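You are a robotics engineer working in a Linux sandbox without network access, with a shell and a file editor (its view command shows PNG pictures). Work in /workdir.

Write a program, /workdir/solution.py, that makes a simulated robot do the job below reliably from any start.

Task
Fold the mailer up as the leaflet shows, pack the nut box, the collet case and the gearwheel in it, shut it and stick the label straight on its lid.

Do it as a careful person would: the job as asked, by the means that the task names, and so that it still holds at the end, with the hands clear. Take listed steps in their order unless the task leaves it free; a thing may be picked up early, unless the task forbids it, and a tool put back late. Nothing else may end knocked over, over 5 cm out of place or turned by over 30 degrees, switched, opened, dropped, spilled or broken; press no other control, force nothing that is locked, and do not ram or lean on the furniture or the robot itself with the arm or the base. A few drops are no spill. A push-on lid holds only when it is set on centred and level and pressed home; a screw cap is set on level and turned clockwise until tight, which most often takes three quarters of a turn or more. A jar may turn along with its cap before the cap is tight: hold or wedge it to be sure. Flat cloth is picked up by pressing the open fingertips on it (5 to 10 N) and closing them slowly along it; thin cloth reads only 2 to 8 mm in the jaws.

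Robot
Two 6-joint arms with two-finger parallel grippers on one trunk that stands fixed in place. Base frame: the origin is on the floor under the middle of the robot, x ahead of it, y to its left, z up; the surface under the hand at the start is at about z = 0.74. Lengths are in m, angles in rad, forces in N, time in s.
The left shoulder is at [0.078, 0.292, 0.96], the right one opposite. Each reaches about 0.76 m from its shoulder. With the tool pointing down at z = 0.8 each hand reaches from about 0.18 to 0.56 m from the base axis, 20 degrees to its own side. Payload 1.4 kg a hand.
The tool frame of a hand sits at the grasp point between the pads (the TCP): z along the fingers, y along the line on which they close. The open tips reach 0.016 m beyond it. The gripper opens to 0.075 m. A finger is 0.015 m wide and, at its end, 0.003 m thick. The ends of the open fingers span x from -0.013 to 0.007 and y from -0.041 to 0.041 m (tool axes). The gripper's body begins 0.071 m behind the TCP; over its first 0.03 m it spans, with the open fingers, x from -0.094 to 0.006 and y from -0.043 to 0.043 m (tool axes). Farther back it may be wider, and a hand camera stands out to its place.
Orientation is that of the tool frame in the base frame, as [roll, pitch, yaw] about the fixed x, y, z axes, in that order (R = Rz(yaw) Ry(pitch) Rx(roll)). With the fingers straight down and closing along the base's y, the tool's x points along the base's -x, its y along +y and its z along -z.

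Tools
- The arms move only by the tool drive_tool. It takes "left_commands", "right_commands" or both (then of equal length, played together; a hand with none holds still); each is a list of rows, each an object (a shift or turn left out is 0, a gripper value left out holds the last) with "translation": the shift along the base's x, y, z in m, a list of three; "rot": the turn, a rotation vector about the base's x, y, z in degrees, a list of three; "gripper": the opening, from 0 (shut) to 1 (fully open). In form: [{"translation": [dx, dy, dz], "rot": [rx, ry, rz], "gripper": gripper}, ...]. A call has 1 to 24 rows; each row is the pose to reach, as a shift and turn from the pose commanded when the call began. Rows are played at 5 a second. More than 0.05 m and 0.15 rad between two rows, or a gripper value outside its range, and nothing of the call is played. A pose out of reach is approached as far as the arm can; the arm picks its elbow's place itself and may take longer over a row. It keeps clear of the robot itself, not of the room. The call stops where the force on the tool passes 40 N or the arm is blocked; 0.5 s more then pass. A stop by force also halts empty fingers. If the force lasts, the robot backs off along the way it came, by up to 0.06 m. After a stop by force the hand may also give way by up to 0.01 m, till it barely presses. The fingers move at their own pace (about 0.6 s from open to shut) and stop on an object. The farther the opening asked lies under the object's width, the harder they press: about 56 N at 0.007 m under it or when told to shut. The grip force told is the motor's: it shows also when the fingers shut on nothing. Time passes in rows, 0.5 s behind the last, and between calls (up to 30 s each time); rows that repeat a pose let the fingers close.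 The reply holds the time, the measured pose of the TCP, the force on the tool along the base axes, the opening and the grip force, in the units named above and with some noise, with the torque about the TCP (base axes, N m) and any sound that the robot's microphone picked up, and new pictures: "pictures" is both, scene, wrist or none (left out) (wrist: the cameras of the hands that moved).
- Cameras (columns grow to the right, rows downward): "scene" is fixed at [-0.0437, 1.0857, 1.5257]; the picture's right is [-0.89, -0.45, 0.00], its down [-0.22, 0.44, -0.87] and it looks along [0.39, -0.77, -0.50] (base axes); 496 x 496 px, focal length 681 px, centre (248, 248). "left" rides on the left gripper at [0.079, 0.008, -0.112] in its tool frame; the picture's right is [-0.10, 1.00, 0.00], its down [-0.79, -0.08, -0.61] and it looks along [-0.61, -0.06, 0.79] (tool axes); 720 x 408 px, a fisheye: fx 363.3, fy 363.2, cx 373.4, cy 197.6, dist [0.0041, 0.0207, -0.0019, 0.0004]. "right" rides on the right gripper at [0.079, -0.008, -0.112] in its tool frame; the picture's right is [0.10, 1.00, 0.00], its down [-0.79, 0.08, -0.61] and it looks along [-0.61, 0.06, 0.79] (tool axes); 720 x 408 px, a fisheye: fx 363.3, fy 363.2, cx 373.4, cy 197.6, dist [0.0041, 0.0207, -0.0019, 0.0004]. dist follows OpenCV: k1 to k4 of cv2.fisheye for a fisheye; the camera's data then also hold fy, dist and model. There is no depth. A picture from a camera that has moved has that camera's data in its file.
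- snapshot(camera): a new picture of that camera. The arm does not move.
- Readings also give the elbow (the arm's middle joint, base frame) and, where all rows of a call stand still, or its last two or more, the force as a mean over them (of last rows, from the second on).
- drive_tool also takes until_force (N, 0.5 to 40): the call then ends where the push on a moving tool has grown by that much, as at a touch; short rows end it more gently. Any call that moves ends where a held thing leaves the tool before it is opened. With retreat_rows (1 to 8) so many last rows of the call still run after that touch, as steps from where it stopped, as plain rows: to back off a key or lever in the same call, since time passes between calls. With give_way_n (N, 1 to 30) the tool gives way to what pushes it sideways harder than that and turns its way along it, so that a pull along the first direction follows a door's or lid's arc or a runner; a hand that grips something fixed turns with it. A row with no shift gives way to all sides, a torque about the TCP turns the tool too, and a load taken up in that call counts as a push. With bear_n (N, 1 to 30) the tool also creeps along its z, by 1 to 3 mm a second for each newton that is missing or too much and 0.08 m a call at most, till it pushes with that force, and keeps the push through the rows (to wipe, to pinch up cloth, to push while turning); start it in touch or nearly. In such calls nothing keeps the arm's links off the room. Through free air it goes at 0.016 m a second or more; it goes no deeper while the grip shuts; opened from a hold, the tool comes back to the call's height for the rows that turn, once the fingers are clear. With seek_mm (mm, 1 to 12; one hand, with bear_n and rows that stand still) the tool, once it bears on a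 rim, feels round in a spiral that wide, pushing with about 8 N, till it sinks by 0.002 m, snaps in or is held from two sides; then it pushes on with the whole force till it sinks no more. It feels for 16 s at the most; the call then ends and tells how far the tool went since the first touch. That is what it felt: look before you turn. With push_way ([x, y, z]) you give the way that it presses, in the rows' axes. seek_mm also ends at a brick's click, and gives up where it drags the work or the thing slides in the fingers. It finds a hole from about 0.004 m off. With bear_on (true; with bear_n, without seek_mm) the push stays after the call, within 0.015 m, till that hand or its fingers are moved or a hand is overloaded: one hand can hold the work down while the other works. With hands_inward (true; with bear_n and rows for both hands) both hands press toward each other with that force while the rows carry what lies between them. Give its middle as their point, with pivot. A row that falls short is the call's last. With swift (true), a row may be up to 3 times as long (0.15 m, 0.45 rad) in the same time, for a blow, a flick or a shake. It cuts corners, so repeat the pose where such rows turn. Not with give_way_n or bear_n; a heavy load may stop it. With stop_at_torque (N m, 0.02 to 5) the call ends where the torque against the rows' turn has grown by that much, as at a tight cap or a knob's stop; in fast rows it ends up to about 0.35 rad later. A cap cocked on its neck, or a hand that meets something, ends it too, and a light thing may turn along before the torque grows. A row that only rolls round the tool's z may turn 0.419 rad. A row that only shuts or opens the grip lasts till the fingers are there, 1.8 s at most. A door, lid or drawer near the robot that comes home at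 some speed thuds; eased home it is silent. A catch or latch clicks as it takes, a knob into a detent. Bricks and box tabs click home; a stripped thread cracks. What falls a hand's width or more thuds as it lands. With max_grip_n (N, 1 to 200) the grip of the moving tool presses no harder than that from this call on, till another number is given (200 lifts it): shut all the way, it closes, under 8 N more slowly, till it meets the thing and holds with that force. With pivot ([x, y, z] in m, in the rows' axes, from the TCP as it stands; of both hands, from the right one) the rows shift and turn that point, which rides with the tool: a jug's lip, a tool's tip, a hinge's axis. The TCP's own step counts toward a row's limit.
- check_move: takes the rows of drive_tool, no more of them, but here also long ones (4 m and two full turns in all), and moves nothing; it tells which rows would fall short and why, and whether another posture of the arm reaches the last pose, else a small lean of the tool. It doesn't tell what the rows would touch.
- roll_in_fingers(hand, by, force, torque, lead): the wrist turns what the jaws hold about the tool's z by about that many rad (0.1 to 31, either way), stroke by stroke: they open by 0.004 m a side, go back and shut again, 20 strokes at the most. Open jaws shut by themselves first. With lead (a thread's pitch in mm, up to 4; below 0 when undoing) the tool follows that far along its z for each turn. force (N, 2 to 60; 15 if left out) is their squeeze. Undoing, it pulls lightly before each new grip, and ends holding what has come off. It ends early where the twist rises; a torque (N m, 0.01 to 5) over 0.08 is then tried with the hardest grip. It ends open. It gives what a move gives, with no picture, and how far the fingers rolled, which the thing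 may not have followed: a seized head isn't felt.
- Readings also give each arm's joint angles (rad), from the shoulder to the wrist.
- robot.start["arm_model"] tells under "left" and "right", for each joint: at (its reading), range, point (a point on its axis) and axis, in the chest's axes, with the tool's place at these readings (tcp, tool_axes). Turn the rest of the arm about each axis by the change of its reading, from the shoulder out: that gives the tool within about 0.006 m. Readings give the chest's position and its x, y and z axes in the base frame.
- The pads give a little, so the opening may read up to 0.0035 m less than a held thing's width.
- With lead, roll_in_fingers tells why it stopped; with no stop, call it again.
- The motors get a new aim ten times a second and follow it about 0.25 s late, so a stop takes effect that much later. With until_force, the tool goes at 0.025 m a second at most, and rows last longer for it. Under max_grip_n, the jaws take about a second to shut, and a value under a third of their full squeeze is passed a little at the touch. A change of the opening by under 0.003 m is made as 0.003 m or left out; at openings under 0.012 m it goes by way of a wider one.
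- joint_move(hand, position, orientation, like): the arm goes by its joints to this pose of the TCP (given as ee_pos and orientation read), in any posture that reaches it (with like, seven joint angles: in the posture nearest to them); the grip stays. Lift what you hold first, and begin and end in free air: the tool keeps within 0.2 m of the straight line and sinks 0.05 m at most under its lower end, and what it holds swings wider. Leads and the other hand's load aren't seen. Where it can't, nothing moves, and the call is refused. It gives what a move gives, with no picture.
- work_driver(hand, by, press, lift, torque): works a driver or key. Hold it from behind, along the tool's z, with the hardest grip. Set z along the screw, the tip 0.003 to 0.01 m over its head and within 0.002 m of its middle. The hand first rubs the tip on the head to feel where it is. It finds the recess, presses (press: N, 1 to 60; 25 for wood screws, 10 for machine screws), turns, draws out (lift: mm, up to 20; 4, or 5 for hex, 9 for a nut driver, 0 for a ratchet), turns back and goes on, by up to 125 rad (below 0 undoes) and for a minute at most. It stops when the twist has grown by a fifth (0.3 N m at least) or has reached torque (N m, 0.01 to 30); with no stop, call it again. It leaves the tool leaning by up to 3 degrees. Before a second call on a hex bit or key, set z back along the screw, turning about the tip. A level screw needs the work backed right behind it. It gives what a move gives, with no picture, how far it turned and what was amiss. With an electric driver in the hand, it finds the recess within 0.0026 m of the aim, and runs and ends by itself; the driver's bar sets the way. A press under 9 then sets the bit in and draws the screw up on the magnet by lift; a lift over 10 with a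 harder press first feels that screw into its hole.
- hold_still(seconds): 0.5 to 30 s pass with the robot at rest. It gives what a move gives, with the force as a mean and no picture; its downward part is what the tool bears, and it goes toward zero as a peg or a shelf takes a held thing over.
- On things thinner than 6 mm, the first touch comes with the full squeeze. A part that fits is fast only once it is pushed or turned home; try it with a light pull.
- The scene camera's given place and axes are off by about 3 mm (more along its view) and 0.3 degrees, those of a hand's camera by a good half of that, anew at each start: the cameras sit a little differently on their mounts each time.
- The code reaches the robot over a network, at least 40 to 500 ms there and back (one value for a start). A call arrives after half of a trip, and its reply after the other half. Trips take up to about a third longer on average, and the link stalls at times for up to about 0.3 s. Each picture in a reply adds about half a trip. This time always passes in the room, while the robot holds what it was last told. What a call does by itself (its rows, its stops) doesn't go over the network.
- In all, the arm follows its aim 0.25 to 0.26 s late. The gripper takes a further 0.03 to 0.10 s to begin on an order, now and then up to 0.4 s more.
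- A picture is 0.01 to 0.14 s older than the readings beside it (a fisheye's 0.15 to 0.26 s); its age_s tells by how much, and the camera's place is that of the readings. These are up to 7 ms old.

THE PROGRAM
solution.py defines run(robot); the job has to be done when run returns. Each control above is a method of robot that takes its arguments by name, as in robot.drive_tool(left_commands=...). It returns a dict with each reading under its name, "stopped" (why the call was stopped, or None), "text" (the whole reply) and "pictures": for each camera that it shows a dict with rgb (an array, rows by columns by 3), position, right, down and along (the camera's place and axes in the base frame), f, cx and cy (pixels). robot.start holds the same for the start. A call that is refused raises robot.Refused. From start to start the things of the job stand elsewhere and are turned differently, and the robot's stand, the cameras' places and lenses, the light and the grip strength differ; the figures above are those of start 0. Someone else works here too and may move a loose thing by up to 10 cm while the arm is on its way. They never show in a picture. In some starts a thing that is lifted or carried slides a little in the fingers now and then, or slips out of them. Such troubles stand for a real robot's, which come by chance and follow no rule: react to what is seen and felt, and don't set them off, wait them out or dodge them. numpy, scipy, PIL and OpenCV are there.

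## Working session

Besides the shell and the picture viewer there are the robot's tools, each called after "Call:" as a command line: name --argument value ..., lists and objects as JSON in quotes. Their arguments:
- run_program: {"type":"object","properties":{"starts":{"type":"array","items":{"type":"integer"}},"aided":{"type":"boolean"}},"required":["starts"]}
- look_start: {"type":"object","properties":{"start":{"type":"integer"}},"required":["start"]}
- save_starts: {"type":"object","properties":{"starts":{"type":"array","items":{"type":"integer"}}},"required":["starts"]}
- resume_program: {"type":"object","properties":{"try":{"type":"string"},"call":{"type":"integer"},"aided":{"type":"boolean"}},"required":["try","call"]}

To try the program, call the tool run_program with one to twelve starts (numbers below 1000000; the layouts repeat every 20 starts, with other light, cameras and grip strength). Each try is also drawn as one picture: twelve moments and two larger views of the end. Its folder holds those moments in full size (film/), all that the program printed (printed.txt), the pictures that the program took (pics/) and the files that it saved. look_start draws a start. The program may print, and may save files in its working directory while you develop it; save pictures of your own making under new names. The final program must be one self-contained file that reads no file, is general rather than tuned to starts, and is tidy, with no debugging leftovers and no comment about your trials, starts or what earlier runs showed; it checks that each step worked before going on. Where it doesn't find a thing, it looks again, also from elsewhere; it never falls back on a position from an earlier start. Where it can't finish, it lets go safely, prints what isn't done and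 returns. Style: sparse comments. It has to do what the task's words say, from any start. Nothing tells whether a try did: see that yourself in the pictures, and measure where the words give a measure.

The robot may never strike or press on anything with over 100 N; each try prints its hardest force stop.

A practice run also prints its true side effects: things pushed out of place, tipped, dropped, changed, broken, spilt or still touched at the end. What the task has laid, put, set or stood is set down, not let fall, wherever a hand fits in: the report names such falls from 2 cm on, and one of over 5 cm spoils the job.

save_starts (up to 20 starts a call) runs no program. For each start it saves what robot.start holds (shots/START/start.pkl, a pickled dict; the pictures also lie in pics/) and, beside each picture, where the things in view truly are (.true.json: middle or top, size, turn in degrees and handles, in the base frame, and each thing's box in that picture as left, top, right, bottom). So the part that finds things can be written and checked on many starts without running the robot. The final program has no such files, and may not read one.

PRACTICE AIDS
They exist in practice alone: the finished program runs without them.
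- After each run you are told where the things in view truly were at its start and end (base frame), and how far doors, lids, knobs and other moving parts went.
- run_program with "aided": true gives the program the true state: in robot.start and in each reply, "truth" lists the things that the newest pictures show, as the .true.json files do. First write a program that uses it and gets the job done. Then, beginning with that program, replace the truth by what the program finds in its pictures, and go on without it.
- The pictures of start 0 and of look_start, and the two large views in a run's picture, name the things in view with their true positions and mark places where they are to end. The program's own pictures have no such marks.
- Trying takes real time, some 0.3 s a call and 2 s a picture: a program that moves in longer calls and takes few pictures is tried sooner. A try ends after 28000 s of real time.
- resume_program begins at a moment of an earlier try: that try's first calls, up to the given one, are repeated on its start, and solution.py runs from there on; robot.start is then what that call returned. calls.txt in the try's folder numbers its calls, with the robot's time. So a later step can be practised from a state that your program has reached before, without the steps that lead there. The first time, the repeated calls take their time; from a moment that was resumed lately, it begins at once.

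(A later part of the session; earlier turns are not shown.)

```bash
cd /workdir/sol; cat p2.py
```

```text
# ---------------------------------------------------------------- pictures

TABLE_TINT = np.array([-0.43, 0, -0.19])


def small_move(v):
    return pose(v[:3], rotv(v[3:]))


def twist(axis, point):
    return np.r_[np.cross(point, axis), axis]


def twists_of(T):
    """Shifts along and turns about the axes of a frame."""
    return [np.r_[a, 0, 0, 0] for a in T[:3, :3].T] + [twist(a, T[:3, 3]) for a in T[:3, :3].T]


def sample(image, uv):
    uv = uv.astype(np.float32)
    return cv2.remap(image, uv[..., 0], uv[..., 1], cv2.INTER_LINEAR)


def changed(values, index, value):
    return np.r_[values[:index], value, values[index + 1:]]


def climb(score, start, steps, halvings):
    """Pattern search for the best score."""
    x, steps = np.array(start, float), np.array(steps, float)
    best = score(x)
    for _ in range(halvings + 1):
        for _ in range(8):
            before = best
            for i in np.flatnonzero(steps):
                for sign in (1, -1):
                    trial = changed(x, i, x[i] + sign * steps[i])
                    value = score(trial)
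                    if value > best:
                        x, best = trial, value
                        break
            if best == before:
                break
        steps /= 2
    return x, best


class View:
    """A picture from a hand camera, with its colour cast taken out and the hands masked."""

    def __init__(self, arm, picture):
        self.arm, self.q, self.reading, self.opening = arm, arm.q, arm.reading, arm.opening
        self.focal, self.centre = np.array([picture['f'], picture['fy']]), np.array([picture['cx'], picture['cy']])
        self.lens = np.r_[picture['dist'][::-1], 1]
        axes = from_axes([picture['right'], picture['down'], picture['along']])
        self.mount = inv(arm.reading) @ pose(1e3 * np.array(picture['position']), axes)
        self.slip = np.zeros(6)
        self.place()
        log = np.log(cv2.GaussianBlur(picture['rgb'].astype(np.float32), (0, 0), 0.8) + 4)
        tint = (log - log[..., 1:2])[::4, ::4]
        table = (np.abs(tint - TABLE_TINT).max(2) < 0.17) & (log[::4, ::4, 1] > 3.9)
        if table.sum() > 300:
            arm.cast = np.median(tint[table], 0) - TABLE_TINT + np.percentile(log[::4, ::4, 1][table], 70)
        log -= np.float32(arm.cast)
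        self.light, self.red, self.blue = log.mean(2), log[..., 0] - log[..., 1], log[..., 2] - log[..., 1]
        self.card = np.clip(np.minimum((self.red - self.blue - 0.17) / 0.15, (self.red + 0.13) / 0.12), -1, 1)
        solid = lambda mask, size: cv2.morphologyEx(np.uint8(mask), cv2.MORPH_OPEN, np.ones((size, size))) > 0
        self.free = np.float32(~solid((self.light < -0.55) & (np.abs(self.red) < 0.16) & (np.abs(self.blue) < 0.2), 5))
        for hand, margin in ((arm, 1.5), (arm.other, 6)):
            self.mask_hand(hand, margin)
        red, blue = cv2.blur(self.red, (5, 5)), cv2.blur(self.blue, (5, 5))
        brown = (self.card > -0.5) & ((red < np.interp(self.light, [-1, -0.5], [0, 0.04])) | (blue > -0.8 * red))
        self.clear = self.free * ~solid(brown, 7)
        card = self.card * self.clear - 0.5 * (self.free - self.clear)
        self.coarse = cv2.resize(card, None, fx=1 / 3, fy=1 / 3, interpolation=cv2.INTER_AREA)

    def place(self):
        self.camera = (self.arm.corrected(self.q, self.reading) @ self.mount
                       @ small_move(self.arm.errors[17:]) @ small_move(self.slip))

    def mask_hand(self, hand, margin):
        corners = np.vstack([np.eye(3), -np.eye(3)]) @ self.camera[:3, :3].T
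        for part in hand_parts(hand.opening):
            part = part[:12] if hand is self.arm else part[:14]
            P = (apply(hand.pose(), part[:, :3])[:, None] + (part[:, 3, None, None] + margin) * corners).reshape(-1, 3)
            P = P[apply(inv(self.camera), P)[:, 2] > 10]
            if len(P) > 2:
                cv2.fillConvexPoly(self.free, cv2.convexHull(np.int32(self.project(P))), 0)

    def project(self, P):
        Y = (P - self.camera[:3, 3]) @ self.camera[:3, :3]
        r = np.hypot(Y[..., 0], Y[..., 1]) + 1e-9
        t = np.minimum(np.arctan2(r, Y[..., 2]), 1.6)
        return self.centre + self.focal * Y[..., :2] * (t * np.polyval(self.lens, t * t) / r)[..., None]

    def rays(self, uv):
        xy = (uv - self.centre) / self.focal
        t = r = np.linalg.norm(xy, axis=-1, keepdims=True) + 1e-9
        for _ in range(5):
            t = r / np.polyval(self.lens, t * t)
        return np.concatenate([np.sin(t) * xy / r, np.cos(t)], -1) @ self.camera[:3, :3].T

    def at_height(self, uv, z):
        rays = self.rays(uv)
        return self.camera[:3, 3] + rays * (z - self.camera[2, 3]) / np.minimum(rays[..., 2:], -1e-3)

    def across(self, P, along, outward):
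        """For points on edges: their pixels, the edges' normals there, and how twists shift the edges."""
        uv = self.project(P)
        J = np.stack([self.project(P + 0.01 * e) - uv for e in np.eye(3)], 2) / 0.01
        n = np.einsum('nij,nj->ni', J, along)[:, ::-1] * [1, -1]
        n /= np.linalg.norm(n, axis=1, keepdims=True) + 1e-9
        g = np.einsum('ni,nij->nj', n, J)
        sign = np.where((g * outward).sum(1, keepdims=True) < 0, -1, 1)
        return uv, n * sign, np.c_[g, np.cross(P, g)] * sign

    def profiles(self, image, uv, normals, reach):
        return sample(image, uv[:, None] + np.arange(-reach - 3, reach + 3.1, 0.5)[:, None] * normals[:, None])


def strongest(steps, reach):
    """Where along each profile the step is largest, near ones preferred, and its size."""
    places = np.arange(-reach, reach + 0.1, 0.5)
    k = (steps * (1 - 0.4 * (places / reach) ** 2)).argmax(1)
    size = steps[np.arange(len(k)), k]
    weight = np.maximum(steps - 0.6 * size[:, None], 0) * (np.abs(places - places[k, None]) < 2.1) + 1e-9
    return (weight * places).sum(1) / weight.sum(1), size


def falls(profiles):
    return (profiles[:, 2:-10] + profiles[:, 4:-8] - profiles[:, 8:-4] - profiles[:, 10:-2]) / 2


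# ---------------------------------------------------------------- following the mailer

def edge_samples():
    found = []
    for index, (*_, outline) in enumerate(PANELS.values()):
        turning = np.sign(cv2.contourArea(outline, True))
        for a, b in zip(outline, np.roll(outline, -1, 0)):
            length = np.linalg.norm(b - a)
            t = (b - a) / length
            for u in np.linspace(3, length - 3, int(length / 5.5)) if length > 11 else ():
                found.append([index, *(a + u * t), CARD / 2, *t, 0, turning * t[1], -turning * t[0], 0])
    found = np.array(found)
    return found[:, 0].astype(int), found[:, 1:4], found[:, 4:7], found[:, 7:]


def panel_map():
    image = np.full((600, 600), -1, np.int16)
    for index, (*_, outline) in enumerate(PANELS.values()):
        cv2.fillPoly(image, [np.int32((outline[:, ::-1] + 300) * 8)], index, shift=3)
    return image


def carries(hinge, name):
    return name is not None and (name == hinge or carries(hinge, PANELS[name][0]))


EDGE_PANEL, EDGE_POINT, EDGE_ALONG, EDGE_OUT = edge_samples()
PANEL_MAP = panel_map()
CARRIED = np.array([[True] * 3 + [carries(hinge, name) for hinge in HINGES] for name in PANELS])
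OUTLINES = [np.vstack([np.linspace([*a, CARD / 2], [*b, CARD / 2], 1 + int(np.linalg.norm(b - a) / 30), False)
                       for a, b in zip(outline, np.roll(outline, -1, 0))]) for *_, outline in PANELS.values()]
SLIP_DOUBT = np.r_[[0.7] * 3, [0.002] * 3]
# The outline of a finger's end as its camera sees it: point, direction and outward side.
FINGER_EDGES = np.array([(x, 0.2, 16, 1, 0, 0, 0, -1, 0) for x in (1, -1, -3, -5)]
                        + [(4, 6.87 - 0.185 * z, z, 0, -0.18, 1, 0, 1, 0) for z in (14, 12, 10, 8)]
                        + [(4, y, 18.3, 0, 1, 0, 0, 0, 1) for y in (1.8, 2.1, 2.4)])


def first_hit(T, origin, rays):
    """Distance to and index of the first panel on each ray."""
    o = np.einsum('kji,kj->ki', T[:, :3, :3], origin - T[:, :3, 3])
    d = rays @ T[:, :3, :3]
    t = (CARD / 2 - o[:, None, 2]) / (d[..., 2] + 1e-12)
    cell = np.clip(o[:, None, :2] + t[..., None] * d[..., :2] + 300.5, 0, 599).astype(int)
    t[(PANEL_MAP[cell[..., 0], cell[..., 1]] != np.arange(len(T))[:, None]) | (t < 0)] = np.inf
    return t.min(0), t.argmin(0)


def index_of(hinge):
    return 3 + HINGES.index(hinge)


class Tracker:
    """A Kalman filter over the mailer's place, its folds and the errors of both arms."""
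    SHAPE = 3 + len(HINGES)

    def __init__(self, arms):
        self.doubt = np.diag(np.r_[300, 300, 90, [0.3] * len(HINGES), ARM_DOUBT, ARM_DOUBT] ** 2)
        self.state = np.zeros(len(self.doubt))
        self.slots = dict(zip(arms, np.arange(self.SHAPE, len(self.state)).reshape(2, -1)))
        for arm, slots in self.slots.items():
            arm.errors = self.state[slots[0]:slots[-1] + 1]

    @property
    def frame(self):
        return on_table(*self.state[:3])

    @property
    def folds(self):
        return dict(zip(HINGES, self.state[3:].tolist()))

    def reset(self, index, value, doubt):
        self.state[index] = value
        self.doubt[index] = self.doubt[:, index] = 0
        self.doubt[index, index] = doubt ** 2

    def expect(self, hinge, angle, doubt):
        self.reset(index_of(hinge), angle, doubt)

    def doubt_of(self, hinge):
        return np.diag(self.doubt)[index_of(hinge)] ** 0.5

    def expect_at(self, frame, mm, degrees):
        for index, (value, doubt) in enumerate(((frame[0, 3], mm), (frame[1, 3], mm), (heading(frame), degrees))):
            self.reset(index, value, doubt)

    def unsettle(self, mm, degrees, folds):
        drift = np.r_[mm, mm, degrees, [folds] * len(HINGES), np.tile(np.r_[[0.001] * 6, [0] * 17], 2)]
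        self.doubt += np.diag(drift ** 2)

    @staticmethod
    def panels(shape):
        return np.array(list(unfold(on_table(*shape[:3]), dict(zip(HINGES, shape[3:]))).values()))

    def cover(self, view, shape):
        """How well the mailer in this shape covers what looks like card."""
        P = np.vstack([apply(T, outline) for T, outline in zip(self.panels(shape), OUTLINES)])
        image = np.zeros(view.coarse.shape, np.uint8)
        for polygon in np.split(np.int32((view.project(P) - 1) / 3 * 16), np.cumsum(list(map(len, OUTLINES)))[:-1]):
            cv2.fillPoly(image, [polygon], 1, shift=4)
        return view.coarse[image > 0].sum()

    def search(self, view, wide):
        """A rough shape from the covered area alone."""
        prior, doubt = self.state[:self.SHAPE].copy(), np.sqrt(np.diag(self.doubt))[:self.SHAPE]
        doubt[:3] = np.maximum(doubt[:3], [60, 60, 20] if wide else 0)
        score = lambda shape: self.cover(view, shape) - 6 * np.log1p(((shape - prior) / doubt) ** 2 / 2).sum()
        shape, loose = prior, 3 + np.flatnonzero(doubt[3:] > 6)
        place = np.r_[np.minimum(doubt[:3], [32, 32, 8]), np.zeros(len(HINGES))]
        for _ in range(2):
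            if doubt[0] > 2:
                shape = climb(score, shape, place, 1 + int(math.log2(place[0] / 2)))[0]
            for i in loose:
                angles = np.clip(prior[i] + np.linspace(-3, 3, 25) * doubt[i], -20, 150)
                shape = max([shape, *(changed(shape, i, angle) for angle in angles)], key=score)
        return shape

    def edges(self, view, T, reach, panels=slice(None)):
        """The edges that should show, for these panel frames.

        Gives their panels, how twists shift them, how far off they are found, how sharp they are (1 is just enough),
        which of them belong to the outline, and which of them count.
        """
        chosen, eye = np.isin(EDGE_PANEL, np.arange(len(T))[panels]), view.camera[:3, 3]
        panel = EDGE_PANEL[chosen]
        R = T[panel, :3, :3]
        P, along, out = (np.einsum('nij,nj->ni', R, v[chosen]) for v in (EDGE_POINT, EDGE_ALONG, EDGE_OUT))
        P += T[panel, :3, 3]
        distance = np.linalg.norm(P - eye, axis=1)
        sight = (P - eye) / distance[:, None]
        facing, side = (R[:, :, 2] * sight).sum(1), (out * sight).sum(1)
        uv, n, _ = view.across(P, along, out)
        seen = (sample(view.clear, uv[None])[0] > 0.99) & (first_hit(T, eye, sight)[0] > distance - 6)
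        rim = P - (np.sign(facing) * np.clip(side / 0.05, -1, 1))[:, None] * R[:, :, 2] * CARD / 2
        behind, which = first_hit(T, eye, view.rays(view.project(rim) + 3 * n))
        outer = np.isinf(behind)
        seen &= outer | (behind > distance + 8) | (np.abs((T[which, :3, 2] * R[:, :, 2]).sum(1)) < 0.8)
        seen &= np.abs((along * sight).sum(1)) < 0.95
        outer = outer[seen]
        if not seen.any():
            return panel[seen], np.zeros((0, 6)), np.zeros(0), np.zeros(0), outer, outer
        uv, n, rows = view.across(np.where(outer[:, None], rim[seen], P[seen]), along[seen], out[seen])

        card, clear, light = (view.profiles(image, uv, n, reach) for image in (view.card, view.clear, view.light))
        usable = np.minimum(clear[:, :-12], clear[:, 12:]) > 0.99
        on_card = np.minimum(card[:, :-12], card[:, 12:]) > 0
        steps = np.where(outer[:, None], falls(card) / 0.8, np.abs(falls(light)) * on_card / 0.15)
        offsets, sharp = strongest(steps * usable, reach)
        counts = usable[:, usable.shape[1] // 2] & ((sharp > 1) | (light[:, -4] > -0.55) | ~outer)
        return panel[seen], rows, offsets, sharp, outer, counts

    def support(self, view, shape, hinge):
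        """How well the edges that this hinge carries show in the picture."""
        *_, sharp, _, counts = self.edges(view, self.panels(shape), 3, CARRIED[:, index_of(hinge)])
        return (np.clip(sharp[counts] / 1.6, 0, 1) - 0.5).sum()

    def misfolded(self, view, hinges):
        """One of these hinges and an angle for it that clearly explains the covered area better, or None."""
        shape = self.state[:self.SHAPE]
        covered = self.cover(view, shape)
        trials = [(self.cover(view, changed(shape, index_of(hinge), angle)), hinge, angle)
                  for hinge in hinges for angle in range(-10, 141, 10)]
        best, *found = max(trials, default=[covered])
        return found if best > covered + 1.8 * max(covered, 400) ** 0.5 else None

    def measure(self, view, reach):
        """Offsets of the seen edges from the expected ones, their weights, and how the state moves them."""
        T, arm = self.panels(self.state[:self.SHAPE]), view.arm
        panel, rows, offsets, sharp, outer, counts = self.edges(view, T, reach)
        shape = [np.r_[1, 0, 0, 0, 0, 0], np.r_[0, 1, 0, 0, 0, 0], twist(UP, T[0, :3, 3]) * math.radians(1)]
        shape += [twist(F[:3, :3] @ PANELS[name][2], apply(F, PANELS[name][1])) * math.radians(1)
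                  for name, F in zip(HINGES, T[1:])]
        points, axes, _ = arm.chain(view.q + arm.offsets(view.q))
        joints = np.c_[np.cross(points, axes), axes]
        errors = np.vstack([joints, joints * (view.q - arm.q0)[:, None], twists_of(pose(arm.points[0]))[:5],
                            twists_of(view.camera)])
        J = np.zeros((len(rows), len(self.state) + 6))
        J[:, :self.SHAPE] = rows @ np.transpose(shape) * CARRIED[panel]
        J[:, self.slots[arm]] = -rows @ errors.T
        J[:, -6:] = -rows @ errors[-6:].T
        return offsets, (sharp > 1) * np.where(outer, 1, 0.25), J, outer & counts

    def refine(self, view, shape):
        """Fit edges, beginning from a rough shape. Returns the share of the outline that fits."""
        prior = np.r_[self.state, np.zeros(6)]
        known = block_diag(np.linalg.inv(self.doubt), np.diag(SLIP_DOUBT ** -2))
        x = np.r_[shape, self.state[self.SHAPE:], view.slip]
        for reach in (14, 10, 7, 5, 4, 3):
            self.adopt(view, x, self.doubt)
            offsets, weight, J, outer = self.measure(view, reach)
            step = np.zeros(len(x))
            for _ in range(4):
                w = weight / (1 + ((offsets - J @ step) / (0.3 * reach)) ** 2) ** 2 / (0.5 * reach) ** 2
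                H = known + J.T @ (J * w[:, None])
                step = np.linalg.solve(H, J.T @ (w * offsets) + known @ (prior - x))
            x = x + step
        self.adopt(view, x, np.linalg.inv(H)[:-6, :-6])
        good = (weight > 0) & (np.abs(offsets - J @ step) < 2)
        return (good & outer).sum() / (outer.sum() + 10)

    def belief(self, view):
        return np.r_[self.state, view.slip], self.doubt.copy()

    def adopt(self, view, x, doubt):
        self.state[:], view.slip, self.doubt = x[:-6], x[-6:], doubt.copy()
        view.place()

    def observe(self, view, hinges=()):
        """Update the state from a picture; False if the mailer cannot be made out. These hinges may be far off."""
        before = self.belief(view)
        for wide in (False, True):
            shape = self.search(view, wide)
            if wide:
                self.unsettle(60, 20, 4)
            prior = self.belief(view)
            fit = self.refine(view, shape)
            if found := self.misfolded(view, hinges):
                (hinge, angle), first = found, self.belief(view)
                self.adopt(view, *prior)
                self.expect(hinge, angle, 20)
                second = self.refine(view, changed(first[0][:self.SHAPE], index_of(hinge), angle))
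                if second < fit + 0.015:
                    self.adopt(view, *first)
                fit = max(fit, second)
            if fit > 0.6:
                return True
            self.adopt(view, *before)
        return False

    def find_flat(self, view):
        """The place of the flat blank in a picture from an arm that is not calibrated yet."""
        v, u = np.nonzero(cv2.erode(view.coarse, np.ones((7, 7))) > 0.5)
        P = view.at_height(3.0 * np.c_[u, v], TABLE)
        P = P[(np.abs(P[:, 0] - 450) < 300) & (np.abs(P[:, 1]) < 500)]
        if len(P) < 200:
            return None
        score = lambda place: self.cover(view, np.r_[place, [0] * len(HINGES)])
        starts = [np.r_[np.median(P[:, :2], 0) - 50 * rz(yaw)[:2, 0], yaw] for yaw in range(-60, 61, 30)]
        return on_table(*max((climb(score, start, [32, 32, 8], 3) for start in starts), key=lambda found: found[1])[0])

    def observe_flat(self, view):
        found = self.find_flat(view)
        if found is None:
            return False
        if self.doubt[0, 0] > 100 ** 2:
            self.expect_at(found, 99, 30)
        shift = inv(view.camera) @ self.frame @ inv(found) @ view.camera
        view.slip = np.r_[shift[:3, 3], logr(shift[:3, :3])]
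        view.place()
        return self.observe(view)

    def check_mount(self, view):
        """The open fingertips show how the camera truly sits on the hand."""
        edges = np.vstack([(FINGER_EDGES + np.eye(9)[1] * view.opening / 2) * np.tile([1, s, 1], 3) for s in (1, -1)])
        slots = self.slots[view.arm][17:]
        mount, known = self.state[slots].copy(), np.linalg.inv(self.doubt[np.ix_(slots, slots)])
        for reach in (9, 6, 4, 3):
            view.camera = view.mount @ small_move(mount)
            uv, n, rows = view.across(edges[:, :3], edges[:, 3:6], edges[:, 6:])
            light = view.profiles(np.exp(view.light), uv, n, reach)
            offset, size = strongest(-falls(light) * (light[:, :-12] < 0.65), reach)
            J = -rows @ np.transpose(twists_of(view.camera))
            w = (size > 0.12) / (1 + (offset / reach * 2) ** 2) / 0.8 ** 2
            H = known + J.T @ (J * w[:, None])
            mount += np.linalg.solve(H, J.T @ (w * offset) + known @ (self.state[slots] - mount))
        self.state[slots], self.doubt[np.ix_(slots, slots)] = mount, np.linalg.inv(H)
        view.place()


# ---------------------------------------------------------------- loose things

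def prism(outline, *heights):
    return np.array([(x, y, z) for x, y in outline for z in heights])


def rectangle(length, width):
    return [(a * length / 2, b * width / 2) for a in (-1, 0, 1) for b in (-1, 0, 1)]


SHAPES = {'nut box': prism(rectangle(56, 36), 0, 17), 'collet case': prism(rectangle(59, 37), 0, 10),
          'gearwheel': prism([(19 * cos(a), 19 * sin(a)) for a in range(0, 360, 20)], 8, 12),
          'label': prism(rectangle(85, 60), 0), 'drooping label': prism(rectangle(85, 60), 0) @ ry(24).T}
ITEMS = list(SHAPES)[:3]


def colour_of(view, name, shade):
    """How much each pixel looks like this thing, from -1 to 1; print and small parts are closed over."""
    if name == 'nut box':
        like = (view.blue - view.red - 0.65) / 0.3
    elif name == 'collet case':
        like = np.minimum(view.red + 0.15, cv2.dilate(view.red + view.blue, np.ones((11, 11))) - 0.15) / 0.1
    elif name == 'gearwheel':
        bright = np.minimum(view.light + shade + 0.1, view.red + 0.2)
        like = np.minimum(bright / 0.1, (0.4 - view.red + view.blue) / 0.06)
    else:
        like = np.minimum((view.light - 0.15) / 0.15, (0.14 - np.maximum(np.abs(view.red), -view.blue)) / 0.05)
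    size = int(np.clip(4800 / (view.camera[2, 3] - TABLE), 17, 45) / (3 if name == 'gearwheel' else 1)) | 1
    disc = cv2.getStructuringElement(cv2.MORPH_ELLIPSE, (size, size))
    return cv2.morphologyEx(np.clip(cv2.medianBlur(like, 3), -1, 1), cv2.MORPH_CLOSE, disc)


def fill(view, like, P):
    """The summed likeness within the outline of these points, and the outline's area."""
    hull = cv2.convexHull(np.float32(view.project(P)))[:, 0]
    low, high = np.int32(hull.min(0)) - 1, np.int32(hull.max(0)) + 3
    low, high = np.maximum(low, 0), np.minimum(high, like.shape[::-1])
    if (high <= low).any():
        return 0, 1
    mask = np.zeros(4 * (high - low)[::-1], np.uint8)
    cv2.fillConvexPoly(mask, np.int32((hull - low + 0.375) * 64), 255, shift=4)
    mask = cv2.resize(mask, tuple(high - low), interpolation=cv2.INTER_AREA)
    return (mask * like[low[1]:high[1], low[0]:high[0]]).sum() / 255, cv2.contourArea(hull)


def find_thing(view, name, height, where, shade=0):
    """The pose of a thing that lies at this height and at a point that `where` accepts, or None."""
    like, shape = colour_of(view, name, shade) * view.free, SHAPES[name]
    posed = lambda p: pose([p[0], p[1], height], rz(p[2]))
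    score = lambda p: fill(view, like, apply(posed(p), shape))[0]
    _, _, stats, centres = cv2.connectedComponentsWithStats(np.uint8(like > 0))
    best, found = 0.6, None
    for area, centre in zip(stats[1:, 4], view.at_height(centres[1:], height + shape[:, 2].mean())):
        if area < 80 or not where(centre) or not 0.4 < area / fill(view, like, apply(posed(centre), shape))[1] < 1.8:
            continue
        starts = [np.r_[centre[:2], yaw] for yaw in (range(-60, 91, 30) if name != 'gearwheel' else [0])]
        place, inside = climb(score, max(starts, key=score), [4, 4, 8 * (name != 'gearwheel')], 4)
        size = fill(view, like, apply(posed(place), shape))[1]
        spill = fill(view, np.maximum(like, 0), apply(posed(place), 1.5 * shape))[0] - inside
        if (inside - 0.5 * spill) / size > best:
            best, found = (inside - 0.5 * spill) / size, posed(place)
    return found
```

```bash
cd /workdir/sol; sed -n 1,420p p4.py
```

```text
# ---------------------------------------------------------------- the job

SIZES = {'gearwheel': (39, 39), 'nut box': (56, 36), 'collet case': (60, 38)}
BERTHS = {'nut box': (26, 0), 'collet case': (-25, 0), 'gearwheel': (22, 17)}
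LID_TOP = 68
LABEL_GRIP = np.array([-29, -19, 0])
SLIDE_POINTS = [(x, 128, 0) for x in (-85, -68, 68, 85)] + [(x, 218, 0) for x in (-30, 30)]


def room_map():
    """Distance from the flat blank and from the patches where the left hand comes down beside it."""
    taken = PANEL_MAP >= 0
    taken[300 - 50:300 + 5, 300:300 + 245] = taken[300 - 105:300 + 105, 300:300 + 150] = True
    return cv2.distanceTransform(np.uint8(~taken), cv2.DIST_L2, 5)


ROOM = room_map()


def jaws(name, yaw):
    """The width of an item between the fingers, and the opening with which they come down."""
    width = SIZES[name][yaw % 180 == 0]
    return width, min(width + 24, 75)


def side_folds(name, outer, rolled):
    """A side's three hinges when its outer wall is raised and the inner one is rolled over by these angles."""
    top = np.interp(rolled, [0, 50, 120, 150, 180], [0, 4, 25, 50, 90])
    return {name + ' outer': outer, name + ' top': top, name + ' inner': rolled - top}


class Job(Hands):
    def __init__(self, robot):
        super().__init__(robot)
        self.packed, self.label = [], 'on the dispenser'
        self.width = self.nudges = self.attempt = 0
        self.taken_at, self.last_put, self.shut = None, None, False

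    def steps(self):
        """Each step as (what it is, test that it is done, action, most actions)."""
        at_least = lambda hinge, angle: lambda: self.folds[hinge] >= angle and self.eye.doubt_of(hinge) < 10
        yield 'finding the things', self.knows_bench, self.survey, 3
        yield 'clearing the bench for the blank', lambda: not self.in_the_way(), self.clear_bench, 7
        yield 'raising the front wall', at_least('front', 70), self.raise_front, 10
        yield 'raising the back wall', at_least('back', 70), self.raise_back, 10
        for arm in (self.right, self.left):
            for wall in ('back', 'front'):
                ear = f'{arm.name} {wall} ear'
                yield f'folding the {ear} in', at_least(ear, 68), partial(self.fold_ear, arm, wall), 5
            yield (f'folding the {arm.name} side', lambda: arm.name + ' outer' in self.latched,
                   partial(self.fold_side, arm), 18)
        for name in BERTHS:
            yield f'packing the {name}', lambda: name in self.packed, partial(self.pack, name), 8
        yield 'folding the flap', at_least('flap', 57), self.fold_flap, 4
        for arm in self.arms:
            yield f'folding the {arm.name} wing', at_least(arm.name + ' wing', 80), partial(self.fold_wing, arm), 4
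        yield 'shutting the lid', lambda: self.shut, self.shut_lid, 4
        yield 'sticking the label on', lambda: self.label == 'stuck', self.stick_label, 5
        yield 'pressing the lid home', lambda: self.shut, self.shut_lid, 3

    def achieve(self, done, action, most):
        self.failures = 0
        for attempt in range(most):
            self.attempt = attempt
            if done():
                return True
            try:
                action()
            except Trouble:
                self.failures += 1
                if not self.start_afresh():
                    return False
        return done()

    def start_afresh(self):
        """Draw back and see how the mailer stands, with more and more doubt about what was believed."""
        self.put_back()
        self.back_off()
        for doubt in (1, 2, 4):
            self.eye.unsettle(10 * doubt, 5 * doubt, 4 * doubt)
            seen = False
            for arm in [self.left] if self.label == 'in the hand' else [self.right, self.left]:
                try:
                    self.stand_by(arm.other)
                    if self.bench is not None:
                        self.look(arm, first=1)
                    seen = True
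                except Trouble:
                    self.back_off()
            if seen:
                return True
        return False

    # Finding things and making room

    def knows_bench(self):
        return self.bench is not None and len(self.loose) + len(self.packed) == len(ITEMS)

    def note_things(self, view):
        if view.arm is self.right:
            found = find_thing(view, 'label', TABLE + LABEL_HEIGHT, lambda p: -400 < p[1] - self.frame[1, 3] < -80)
            if found is not None:
                self.bench = on_table(*found[:2, 3])
        for name in ITEMS:
            found = None if name in self.packed else find_thing(view, name, TABLE, partial(self.may_lie, name))
            if found is not None:
                self.loose[name] = found

    def may_lie(self, name, point):
        """On the free bench; the pale collets in their case are not the gearwheel."""
        case = self.loose.get('collet case') if name == 'gearwheel' else None
        return (150 < point[0] < 640 and -100 < point[1] - self.frame[1, 3] < 750
                and (self.bench is None or clearance(point[None], self.fixtures(-8))[0] > 0)
                and (case is None or math.dist(case[:2, 3], point[:2]) > 30))

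    def survey(self):
        """Find the blank, the items and the label, and learn from the pictures how the arms truly stand."""
        for arm in (self.right, self.left):
            view = self.snap(arm)
            if arm.opening > 70:
                self.eye.check_mount(view)
            if self.see(view, flat=True):
                self.note_things(view)
        for arm in (self.right, self.left):
            self.stand_by(arm.other)
            for x, y, z, yaw, pitch in ((-60, 150, 220, -10, 10), (-30, 120, 150, 70, 15), (-70, 40, 110, 20, 15)):
                centre = np.clip(self.frame[:2, 3], (340, -200), (440, 100))
                G = pose([*centre + (x, arm.side * y), TABLE + z], pitched(-arm.side * yaw, pitch))
                if self.tightness(arm, [G], 0, self.blocks()) <= 0:
                    self.travel(arm, G, hold=2)
                    view = self.snap(arm)
                    if self.see(view, flat=True):
                        self.note_things(view)
        self.stand_by(self.left)
        for y in (-200, -320, -100):
            if self.bench is None:
                self.travel(self.right, pose([320, self.frame[1, 3] + y, 1000], pitched(0, 25)), hold=2)
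                self.note_things(self.snap(self.right))
        self.stand_by(self.right)
        for name in ITEMS:
            if name not in self.loose:
                self.find_item(name)

    def find_item(self, name):
        """Look where it was last seen, then all over the left half of the bench."""
        last = self.loose.pop(name, None)
        spots = [] if last is None else [(last[:3, 3], 220)]
        spots += [([x, self.frame[1, 3] + y, TABLE], 330) for x in (300, 420) for y in (280, 460, 130)]
        spots += [(self.frame[:3, 3], 260)]
        for point, distance in spots:
            for view in islice(self.views_of(self.left, point, distance), 1):
                self.note_things(view)
            if name in self.loose:
                return self.loose[name]
        return None

    def spot(self, stage):
        """Where the mailer has to stand, between the robot's body, the wall, the dispenser and the leaflet."""
        x, y = self.bench[:2, 3]
        ahead, aside = {'front': ((346, 370, 388, 438), (222, 222, 222, 212)),
                        'back': ((304, 304, 315, 360), (227, 227, 235, 235)),
                        'right': ((358, 372, 380, 380), (305, 265, 245, 235)),
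                        'left': ((356, 370, 375, 380), (138, 156, 215, 235)),
                        'lid': ((376, 383, 383, 383), (165, 210, 220, 235))}[stage]
        depths = 460, 510, 560, 610
        return on_table(np.interp(x, depths, ahead), y + np.interp(x, depths, aside))

    def room_for(self, name, T):
        """How far an item at this pose stays from everywhere the blank is going to be."""
        stops = [self.frame] + [self.spot(stage) for stage in ('front', 'back', 'right', 'left')]
        frames = [between(a, b, u) for a, b in zip(stops, stops[1:]) for u in np.linspace(0, 1, 6)]
        P = np.vstack([apply(inv(frame) @ T, SHAPES[name]) for frame in frames])
        return ROOM[tuple(np.clip(P[:, :2] + 300, 0, 599).astype(int).T)].min()

    def in_the_way(self):
        return sorted((name for name, T in self.loose.items() if self.room_for(name, T) < 12),
                      key=lambda name: -self.loose[name][1, 3])

    def clear_bench(self):
        name = self.in_the_way()[0]
        self.stand_by(self.right)
        if self.find_item(name) is not None:
            self.park(name)

    def grasp_pose(self, T, yaw, pitch):
        R = pitched(heading(T) + yaw, pitch)
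        tip = T[:3, 3] + rz(heading(T) + yaw) @ [7 * sin(pitch), 0, 2 + 7 * sin(abs(pitch))]
        return pose(tip - R @ TIP, R)

    def can_grasp(self, name, T, yaw, pitch):
        G = self.grasp_pose(T, yaw, pitch)
        return self.tightness(self.left, [G, back(G, 0, 45)], jaws(name, yaw)[1], self.blocks(6, ('table', name))) <= 0

    def grasps(self, name, T, pitches, yaws=(0, 180)):
        """The turns and pitches with which the left hand can take an item at this pose."""
        yaws = sorted(range(0, 360, 20) if name == 'gearwheel' else yaws, key=lambda a: -cos(heading(T) + a + 55))
        return ((yaw, pitch) for pitch in pitches for yaw in yaws if self.can_grasp(name, T, yaw, pitch))

    def pick(self, name, yaw, pitch):
        arm, T = self.left, self.loose[name]
        self.travel(arm, back(self.grasp_pose(T, yaw, pitch), 0, 45), jaws(name, yaw)[1], hold=2, max_grip_n=20)
        again = find_thing(self.snap(arm), name, TABLE, partial(self.may_lie, name), shade=0.32)
        if again is None:
            raise Trouble(f'the {name} is no longer there')
        again = min(again, again @ pose(ZERO, rz(180)), key=lambda found: gap(found, T)[1])
        if max(gap(again, T)) > 15:
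            raise Trouble(f'the {name} has been moved')
        G = self.grasp_pose(again, yaw, pitch)
        self.go(arm, [back(G, 0, 25), G], hold=2, step=8)
        self.go(arm, opening=0, hold=6)
        self.width = jaws(name, yaw)[0]
        self.check_grip(name)
        self.taken_at = G
        self.go(arm, back(G, 0, 35), step=12)
        self.check_grip(name)

    def check_grip(self, name):
        if not (14 if name == 'gearwheel' else self.width - 7) < self.left.opening < self.width + 4:
            raise Trouble(f'the {name} is not in the fingers')

    def set_down(self, G):
        arm = self.left
        self.travel(arm, back(G, 0, 35), None, step=20)
        self.go(arm, G, hold=2, step=8)
        self.go(arm, opening=max(arm.opening, self.width) + 16, hold=3)
        self.taken_at = None
        self.go(arm, back(G, 0, 50))

    def put_back(self):
        """An item that is still in the fingers goes back to where it came from."""
        arm, G, self.taken_at = self.left, self.taken_at, None
        if G is not None and arm.opening > 12:
            with suppress(Trouble):
                self.go(arm, back(arm.goal, 0, max(0, TABLE + 110 - arm.goal[2, 3])), [ZERO], step=12)
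                self.set_down(G)

    def park(self, name):
        """Put an item on the nearest free spot, turned so that it can be packed from there."""
        T = self.loose[name]
        x, y = self.bench[:2, 3]
        spots = [on_table(a, b, turn) for a in np.arange(max(x + BENCH_EDGE + 50, 250), x - 75, 25)
                 for b in np.arange(y + 440, y + 730, 20) for turn in (-70, -40)]
        others = [other[:3, 3] for key, other in self.loose.items() if key != name]
        spots = [S for S in spots if cdist([S[:3, 3]], others or [ZERO]).min() > 75
                 and (self.latched or self.room_for(name, S) > 25)]
        spots.sort(key=lambda S: gap(S, T)[0])
        pitches = 15, 0, 30, -15
        yaw, pitch = next(chain(self.grasps(name, T, pitches), self.grasps(name, T, pitches, (90, 270)), [(None, 0)]))
        turn = 0 if yaw is None or name == 'gearwheel' else yaw % 180
        fitting = (S for S in spots if self.can_grasp(name, S, 0, 35) and self.can_grasp(name, S, turn, pitch))
        target = next(fitting, None)
        if target is None or yaw is None:
            raise Trouble(f'there is no room to move the {name}')
        self.pick(name, yaw, pitch)
        self.set_down(self.grasp_pose(target, turn, pitch))
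        self.loose[name] = target
        self.find_item(name)

    # Moving the mailer

    def bring_to(self, stage):
        spot = self.spot(stage)
        low, high = (-8, -10, -5), (8, 12, 5)
        if stage == 'front' and self.failures % 3 < 2:
            low, high = ((-4, -45, -12), (60, 45, 12)) if spot[0, 3] < 410 else ((-4, -30, -5), (15, 15, 12))
        for slack, wide in zip((1.3, 1, 1, 1.3, 2), (9, 13, 16, 11, 14)):
            off = offset(spot, self.frame) / slack
            if (low < off).all() and (off < high).all():
                return
            self.release()
            if self.folds['front'] < 55:
                arm = self.slide(spot @ pose([6, 0, 0]), wide)
            else:
                arm = self.left if self.folds['right inner'] > 15 and not self.latched else self.right
                self.stand_by(arm.other)
                self.hold_front(arm, spot)
                self.release()
            self.look(arm)
        raise Trouble('the mailer cannot be brought to its place')

    def way_round(self, spot):
        """A stop on the way to this spot that keeps the flat blank off the dispenser and the leaflet."""
        outline, fixtures = np.vstack(OUTLINES), self.fixtures(10) + self.fixtures(32, DISPENSER)

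        def via(shift):
            return pose([*shift, 0]) @ between(self.frame, spot, 0.4)

        def cost(shift):
            frames = [between(via(shift), end, u) for end in (self.frame, spot) for u in np.linspace(0, 0.9, 7)]
            rubs = [min(clearance(apply(frame, outline), fixtures).min(), 0) for frame in frames]
            return np.square(rubs).sum() + np.square(shift).sum() / 30

        return via(min(((x, y) for x in (0, -15, -30) for y in range(-36, 37, 12)), key=cost))

    def slide(self, spot, wide):
        """Take the flat blank lightly between the fingertips of both hands and slide it."""
        def G(arm, frame, point, out=0, up=0):
            pitch = np.interp(apply(frame, point)[0], [280, 520], [0, 26])
            edge = Edge(self, arm, (point[0], 0), arm.side * 90, abs(point[1]), pitch)
            return frame @ inv(self.frame) @ edge.at(0, 10, 56, 0, out, up + level[arm])

        def both(stations, squeeze, down, **options):
            line = stations[-1][0][:3, :3] @ (points[self.right] - points[self.left])
            self.body.move({arm: ([G(arm, frame, points[arm], *rest) for frame, *rest in stations],
                                  arm.side * squeeze * line / np.linalg.norm(line) - down * UP, None)
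                            for arm in self.arms}, **options)

        for arm in self.arms:
            self.stand_by(arm)
        blocks, here, choices, level = self.blocks(8, ('table', 'mailer')), self.frame, [], dict.fromkeys(self.arms, 0)
        via = self.way_round(spot)
        for share in (1, 0.5, 0):
            end = between(via, spot, share)
            rated = [[(max(self.tightness(arm, [G(arm, frame, point, 8) for frame in (here, via, end)], 56, blocks),
                           self.bench[0, 3] + BENCH_EDGE + 20 - apply(here, point)[0],
                           (point[0] < -50) * (self.folds['front'] + self.folds[arm.name + ' front ear'] - 8)), point)
                      for point in np.array(SLIDE_POINTS) * [1, arm.side, 1]] for arm in self.arms]
            choices += [(max(a, b, 0) + abs(p[0] - q[0]) / 30 + (p[1] - q[1]) / 100 - 6 * share, end, p, q)
                        for a, p in rated[0] for b, q in rated[1] if abs(p[0] - q[0]) < 0.35 * (p[1] - q[1])]
        _, spot, *points = min(choices, key=lambda choice: choice[0])
        points = dict(zip(self.arms, points))
        for arm in self.arms:
            self.travel(arm, G(arm, here, points[arm], wide, 35), 56, hold=0, max_grip_n=40)
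        both([(here, wide, 6)], 0, 0, hold=1)
        both([(here, wide)], 0, 4, hold=1, step=1)
        level = {arm: -np.clip(arm.lag()[2], -7, 7) for arm in self.arms}
        both([(here, 4), (here, 0)], 4.5, 3, hold=2, step=2)
        if self.lag(self.left)[1] - self.lag(self.right)[1] > 20:  # a fingertip has gone over the edge
            spot = here
        else:
            both([(via, 0), (spot, 0)], 4.5, 2.5, hold=3, step=5, turn=1.5)
        self.eye.expect_at(spot, 15, 6)
        both([(spot, 0)], 0, 0, hold=2)
        both([(spot, 8, 4), (spot, 12, 40)], 0, 0, step=10)
        self.frame = spot
        self.stand_by(self.left)
        return self.right

    def hold_front(self, arm, spot):
        """Pinch the front wall from the side, carry the mailer to this spot and hold it down there."""
        def G(z):
            wall = pose([-51.5, 0, 0], ry(min(self.folds['front'], 90) - 90))
            return self.frame @ wall @ inv(self.frame) @ self.tip_at(arm, 0, arm.side * 45, z, -arm.side * 90, 48)

        if self.holds_at(arm, G(50)):
            return
        self.release()
        self.travel(arm, back(G(85), 20), 40, hold=0, max_grip_n=22)
        self.go(arm, [back(G(70), 10), G(50)], hold=2, step=15)
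        self.pinch(arm, 22)
        grip = inv(self.frame) @ G(52)
        try:
            self.go(arm, spot @ grip, hold=3, step=10, turn=3)
        finally:
            self.eye.expect_at(arm.goal @ inv(grip), 8, 4)
            self.frame = self.eye.frame
        if np.linalg.norm(self.lag(arm)[:2]) > 3:
            self.go(arm, force=np.clip(0.2 * self.lag(arm), -2, 2) * [1, 1, 0], hold=3)
        self.go(arm, G(50), -(8 if len(self.latched) == 6 else 1) * UP, hold=3)
        self.take_hold(arm, (-51.5, arm.side * 45))

    # Front and back wall

    def raise_front(self):
        self.bring_to('front')
        arm, start, ear = self.right, self.folds['front'], self.folds['right front ear']
        if start < 5:
            self.press(self.left, 15, 10, -82, 42, roll=-16)
            if ear < 5 or self.attempt % 3 == 2:
                self.pry(arm, (-78, -80), -90, 48, 28, 7)  # lets the fingertip under the ear's edge
            self.expect(front=(10, 7), right_front_ear=(12, 9))
            self.pry(arm, (-51.5, -108), 180, 62, 36, 6.5, 1.7, -4)
        else:
            self.press(self.left, 20, 68, -86, 40, roll=-8)
            if start > 45 and ear > 4:
                self.expect(front=(42, 10), right_front_ear=(1, 4))
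                self.flatten_ear(arm, start)
            else:
                self.expect(front=(78, 28), left_front_ear=(-8, 8), right_front_ear=(-2, 12))
                self.push_front(arm, start)
        self.look(arm, 'front', first=1)

    def flatten_ear(self, arm, wall):
        """A creased ear props the front wall on the side panel, so it is pushed back."""
        def G(ear):
            T = unfold(pose(), {'front': wall, 'right front ear': ear})['right front ear']
            return self.place(arm, apply(T, [-70, -126, CARD]) + [3, 0, 0], pitched(90, 10), [4, 0, 16])

        self.travel(arm, back(G(45), 0, 55), hold=0, max_grip_n=20)
        self.go(arm, G(45), hold=1, step=15)
        self.go(arm, [G(20), G(-12)], (-5, 0, -1), hold=2, step=5)
        self.body.wait(4)
        self.go(arm, [G(30), back(G(30), 0, 55)], [ZERO])

    def push_front(self, arm, start):
        edge, depth = Edge(self, arm, (-51.5, -48), 180, 65, 26), min(65 * sin(start), 22)
        G = lambda angle, out=0, up=0: edge.at(angle, 8, 60, depth, out, up)
        down = -2.5 * UP * (start < 12)
        self.travel(arm, G(start, 14, depth + 20), 60, hold=0, max_grip_n=40)
        self.go(arm, G(start, 12), down, hold=1, step=6)
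        self.go(arm, G(start), edge.force(0, 3.5 + 2 * cos(start)) + down / 2, hold=2)
        angles = np.linspace(start, 78, int((78 - start) / 5) + 2)[1:]
        self.go(arm, [G(a) for a in angles], [edge.force(a / 2, 3.5 * cos(a) + 2.5, 1) for a in angles], hold=1)
        face = lambda angle, up=0: edge.at(angle, 8, 60, up=up, inset=13)
        self.overfold(arm, lambda a: (face(a), edge.way(min(a, 138) + 90)), [90, 110, 120, 132, 140, 147])
        self.go(arm, [face(a) for a in (110, 85, 68)], [ZERO], hold=2)
        self.go(arm, face(68, 70))

    def raise_back(self):
        self.bring_to('back')
        if self.folds['back'] >= 28:
            self.push_back()
        elif self.folds['right wing'] >= 7:
            self.lift_back()
        else:
            self.stand_by(self.right)
            self.press(self.left, 150, 18, -70, 32)
            self.expect(right_wing=(14, 10))
```

```bash
cd /workdir/sol; cat wrap.py; cat ear1.py; cat sup1.py; cat sup2.py
```

```text
# ================================================================ dev wrapper
import pickle, sys, traceback, time
NAMES={'front wall':'front','back wall':'back','lid':'lid','tuck flap':'flap'}
for _w in('left','right'): NAMES.update({f'{_w} {a}':f'{_w} {b}' for a,b in(('front ear',)*2,('back ear',)*2,('outer wall','outer'),('wall top','top'),('inner wall','inner'),('lid wing','wing'))})
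class Done(BaseException): pass
LOG=dict(calls=[],sees=[],acts=[],finds=[]); D=dict(n=0,t=0,truth=None,job=None,folds={})
ARMKEYS='q reading opening load command goal force torque contact cast in_step'.split()
def dump_job(job):
    import copy
    d={k:v for k,v in vars(job).items() if k not in('body','left','right','arms','eye','holder','start')}
    return copy.deepcopy(dict(job=d,holder=job.holder and job.holder.name,state=job.eye.state,doubt=job.eye.doubt,clicks=job.body.clicks,arms=[{k:getattr(a,k) for k in ARMKEYS} for a in job.arms]))
def load_job(job,s):
    import copy; s=copy.deepcopy(s)
    vars(job).update(s['job']); job.holder=s['holder'] and getattr(job,s['holder']); job.eye.state[:]=s['state']; job.eye.doubt=s['doubt']; job.body.clicks=s['clicks']
    for a,d in zip(job.arms,s['arms']): vars(a).update(d)
def stack():
    names=[]; f=sys._getframe(2)
    while f and f.f_code.co_name not in('achieve','run'):
        if f.f_code.co_name not in('go','move','play','<lambda>','both','_call','_see','act','_find','<genexpr>'): names.append(f'{f.f_code.co_name}:{f.f_lineno}')
        f=f.f_back
    return names[::-1]
def tfolds(truth): return {NAMES[t['name'][7:]]:t['now'] for t in truth or [] if t['name'][7:] in NAMES and 'now' in t}
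def tframe(truth,name='mailer'):
    m=[t for t in truth or [] if t['name']==name]
    return on_table(1e3*m[0]['centre'][0],1e3*m[0]['centre'][1],m[0]['yaw']+90*(name=='mailer')) if m else None
_real_call,_real_see,_real_find=Body.call,Hands.see,find_thing
def _call(body,tool,**k):
    if tool=='hold_still' and SCENE and k['seconds']>=2 and 'latch' not in ''.join(stack()): _call(body,'snapshot',camera='scene')
    if tool=='drive_tool' and any(w in ''.join(stack()[-2:]) for w in FILM): k['pictures']='scene'
    r=_real_call(body,tool,**k); D['n']+=1; D['t']=r.get('clock',D['t']); D['truth']=r.get('truth') if r.get('pictures') else None; job=D['job']
    LOG['calls'].append(dict(n=D['n'],t=D['t'],tool=tool,where=stack(),stopped=r.get('stopped'),heard=re.findall('heard.*',r['text']),truth=D['truth'],pic=bool(r.get('pictures')),frame=job.frame,moved=[h[0] for h in('left','right') if h+'_commands' in k],
        arms={a.name[0]:dict(goal=a.goal,pose=a.pose(),contact=a.contact,force=a.force,felt=r.get(a.name+'_wrist_force'),opening=a.opening,grip=r.get(a.name+'_gripper_force'),q=a.q) for a in body.arms}))
    if D['t']>TMAX: raise Done
    return r
def _see(job,view,flat=False):
    before=dump_job(job); t=time.process_time(); ok=_real_see(job,view,flat); tf=tfolds(D['truth']); fixed=[]; folds=dict(job.folds)
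    for h,v in tf.items():
        if FIX and abs(job.folds[h]-v)>FIX: job.eye.expect(h,v,2); fixed.append(h)
    job.folds=job.eye.folds
    LOG['sees'].append(dict(n=D['n'],t=D['t'],arm=view.arm.name,flat=flat,before=before,ok=ok,fit=getattr(job.eye,'fit',0),frame=job.frame,folds=folds,doubt=np.sqrt(np.diag(job.eye.doubt)),truth=D['truth'],tf=tf,TF=tframe(D['truth']),fixed=fixed,where=stack(),cpu=time.process_time()-t,state=job.eye.state.copy()))
    return ok
def _find(view,name,h,where,**k):
    T=_real_find(view,name,h,where,**k); LOG['finds'].append(dict(n=D['n'],arm=view.arm.name,name=name,h=h,T=T,true=tframe(D['truth'],name.split('drooping ')[-1]),where=stack(),job=dump_job(D['job']) if T is None or 'label' in name or 'inside' in ''.join(stack()) else None)); return T
Body.call,Hands.see,find_thing=_call,_see,_find
def save(): pickle.dump(LOG,open('log.pkl','wb'))
def begin(robot):
    global CP
    if CP: CP=min(CP,key=lambda c:abs(c['t']-robot.start['clock'])); print('from',CP['run'],CP['n'])
    start=CP['start'] if CP else {k:v for k,v in robot.start.items() if k not in('pictures','truth')}
    class R:
        def __getattr__(s,k): return start if k=='start' else getattr(robot,k)
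    LOG['start']=start; job=D['job']=Job(R())
    if CP: load_job(job,CP['cp']); D['n']=CP['n']; D['t']=CP['t']
    return job
EXP={}
def run(robot):
    job=begin(robot); end='finished'
    if CP and CP['run'] in EXP:
        try: EXP[CP['run']](job)
        except Exception: print(traceback.format_exc()[-400:])
        LOG['end']='exp'; return save()
    try:
        for i,(what,done,action,most) in enumerate(job.steps()):
            if CP and i<CP['step']: continue
            if i>LAST: end='last'; break
            def act():
                e=dict(step=i,what=what,n=D['n'],t=D['t'],cp=dump_job(job),trouble=None); LOG['acts'].append(e); save()
                try: action()
                except (Trouble,robot.Refused) as x:
                    e['trouble']=str(x)[:150]+' @'+'.'.join(f'{f.name}:{f.lineno}' for f in traceback.extract_tb(x.__traceback__)[1:] if f.name not in('go','move','play'))+f' n{D["n"]}'
                    if SCENE: job.body.call('snapshot',camera='scene')
                    raise
            if not job.achieve(done,act,most): end='NOT DONE '+what; break
        else: job.finish()
    except Done: end='time at '+what
    except Exception: end=traceback.format_exc()[-500:]
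    LOG['end']=end; LOG['last']=dump_job(job); save()
    print(f'{end} t{D["t"]:.0f} troubles {sum(bool(a["trouble"]) for a in LOG["acts"])}')
# false positives of the ear check: pretend that an unfolded ear has just been folded
import sys; A=sys.argv[1:]; sys.argv=sys.argv[:1]; __name__='x'; exec(open('rv.py').read())
from multiprocessing import Pool
def one(run):
    out=[]; L=log(run)
    for e in L['sees']:
        st=[a['step'] for a in L['acts'] if a['n']<e['n']]
        if not st or st[-1] not in(4,5,7,8) or e['arm']!=('right' if st[-1]<6 else 'left') or 'fold_ear' not in e['where'][0] or len(e['where'])>2: continue
        for wall in('front','back'):
            ear=f"{e['arm']} {wall} ear"
            if ear not in e['tf']: continue
            j=restore(run,e['before']); j.eye.expect(ear,80,28); v=View(getattr(j,e['arm']),picture(run,e['n'],e['arm'])); t=time.process_time(); ok=j.see(v)
            out.append((run,e['n'],ear,e['tf'][ear],j.folds[ear],j.eye.doubt_of(ear),ok,time.process_time()-t))
    return out
import __main__; __main__.one=one; one.__module__='__main__'
runs=[f.split('/')[3] for f in sorted(glob.glob(f'/workdir/runs/{A[0]}_*/log.pkl'))]
R=sum(Pool(4).map(one,runs),[])
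for ear in sorted({r[2] for r in R}):
    neg=[r for r in R if r[2]==ear and r[3]<45]; pos=[r for r in R if r[2]==ear and r[3]>=45]
    print(ear,'neg',len(neg),'accepted',sum(r[4]>=68 and r[5]<10 for r in neg),'off>15',sum(abs(r[4]-r[3])>15 for r in neg),'| pos',len(pos),'off>10',[(r[0],r[1],round(r[3]),round(r[4])) for r in pos if abs(r[4]-r[3])>10][:6])
print('cpu',np.mean([r[-1] for r in R]))
# support curves for the watched hinges in all logged looks; also with a pretended action
import sys; A=sys.argv[1:]; sys.argv=sys.argv[:1]; __name__='x'; exec(open('rv.py').read())
ANG=np.arange(-24,137,4); R=[]
W={2:['front'],3:['back','lid','right wing'],4:['right back ear'],5:['right front ear'],7:['left back ear'],8:['left front ear'],6:['right outer','right inner','right front ear','right back ear'],9:['left outer','left inner','left front ear','left back ear'],13:['flap','lid'],14:['left wing','lid'],15:['right wing','lid'],16:['lid'],17:['lid'],18:['lid']}
for run in [f.split('/')[3] for f in sorted(glob.glob(f'/workdir/runs/{A[0]}_*/log.pkl'))]:
    L=log(run)
    for e in L['sees']:
        st=[a['step'] for a in L['acts'] if a['n']<e['n']]
        if not st or st[-1] not in W or e['flat'] or 'start_afresh' in e['where'][0] or 'bring_to' in ''.join(e['where']): continue
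        j=restore(run,e['before']); v=View(getattr(j,e['arm']),picture(run,e['n'],e['arm']))
        if not j.see(v): continue
        shape=j.eye.state[:j.eye.SHAPE]; same=max(abs(j.folds[h]-e['folds'][h]) for h in HINGES)
        for h in W[st[-1]]:
            if h in j.latched: continue
            t=time.process_time(); C=[j.eye.support(v,changed(shape,index_of(h),a),h) for a in ANG]
            R.append(dict(run=run,n=e['n'],step=st[-1],h=h,true=e['tf'].get(h),got=j.folds[h],C=np.array(C),now=j.eye.support(v,shape,h),cpu=time.process_time()-t,same=same))
pickle.dump(R,open(f'/workdir/sup_{A[0]}.pkl','wb'))
import pickle,numpy as np,glob,collections
R=sum((pickle.load(open(f,'rb')) for f in glob.glob('/workdir/sup_*.pkl')),[]); ANG=np.arange(-24,137,4)
print(len(R),'cpu',np.mean([r['cpu'] for r in R]).round(2),'same',np.percentile([r['same'] for r in R],[50,90,99]).round(2))
G=collections.defaultdict(list)
for r in R:
    far=np.abs(ANG-r['got'])>20; k=np.where(far,r['C'],-99).argmax(); r['alt'],r['best']=ANG[k],r['C'][k]; r['near']=max(r['now'],r['C'][~far].max(initial=-99))
    bad=r['true'] is not None and abs(r['true']-r['got'])>15
    if not bad: G[r['step'],r['h']].append(r['best']-r['near'])
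    if (bad or r['best']>max(r['near']+2,2)) and r['run']!='129_start97': print(r['run'],r['n'],r['h'],'true',r['true'] and round(r['true']),'got %.0f %.0f alt %d %.0f'%(r['got'],r['near'],r['alt'],r['best']))
print('; '.join(f'{k[0]} {k[1]} {len(v)} {np.median(v):.0f} {max(v):.0f}' for k,v in sorted(G.items())))
```

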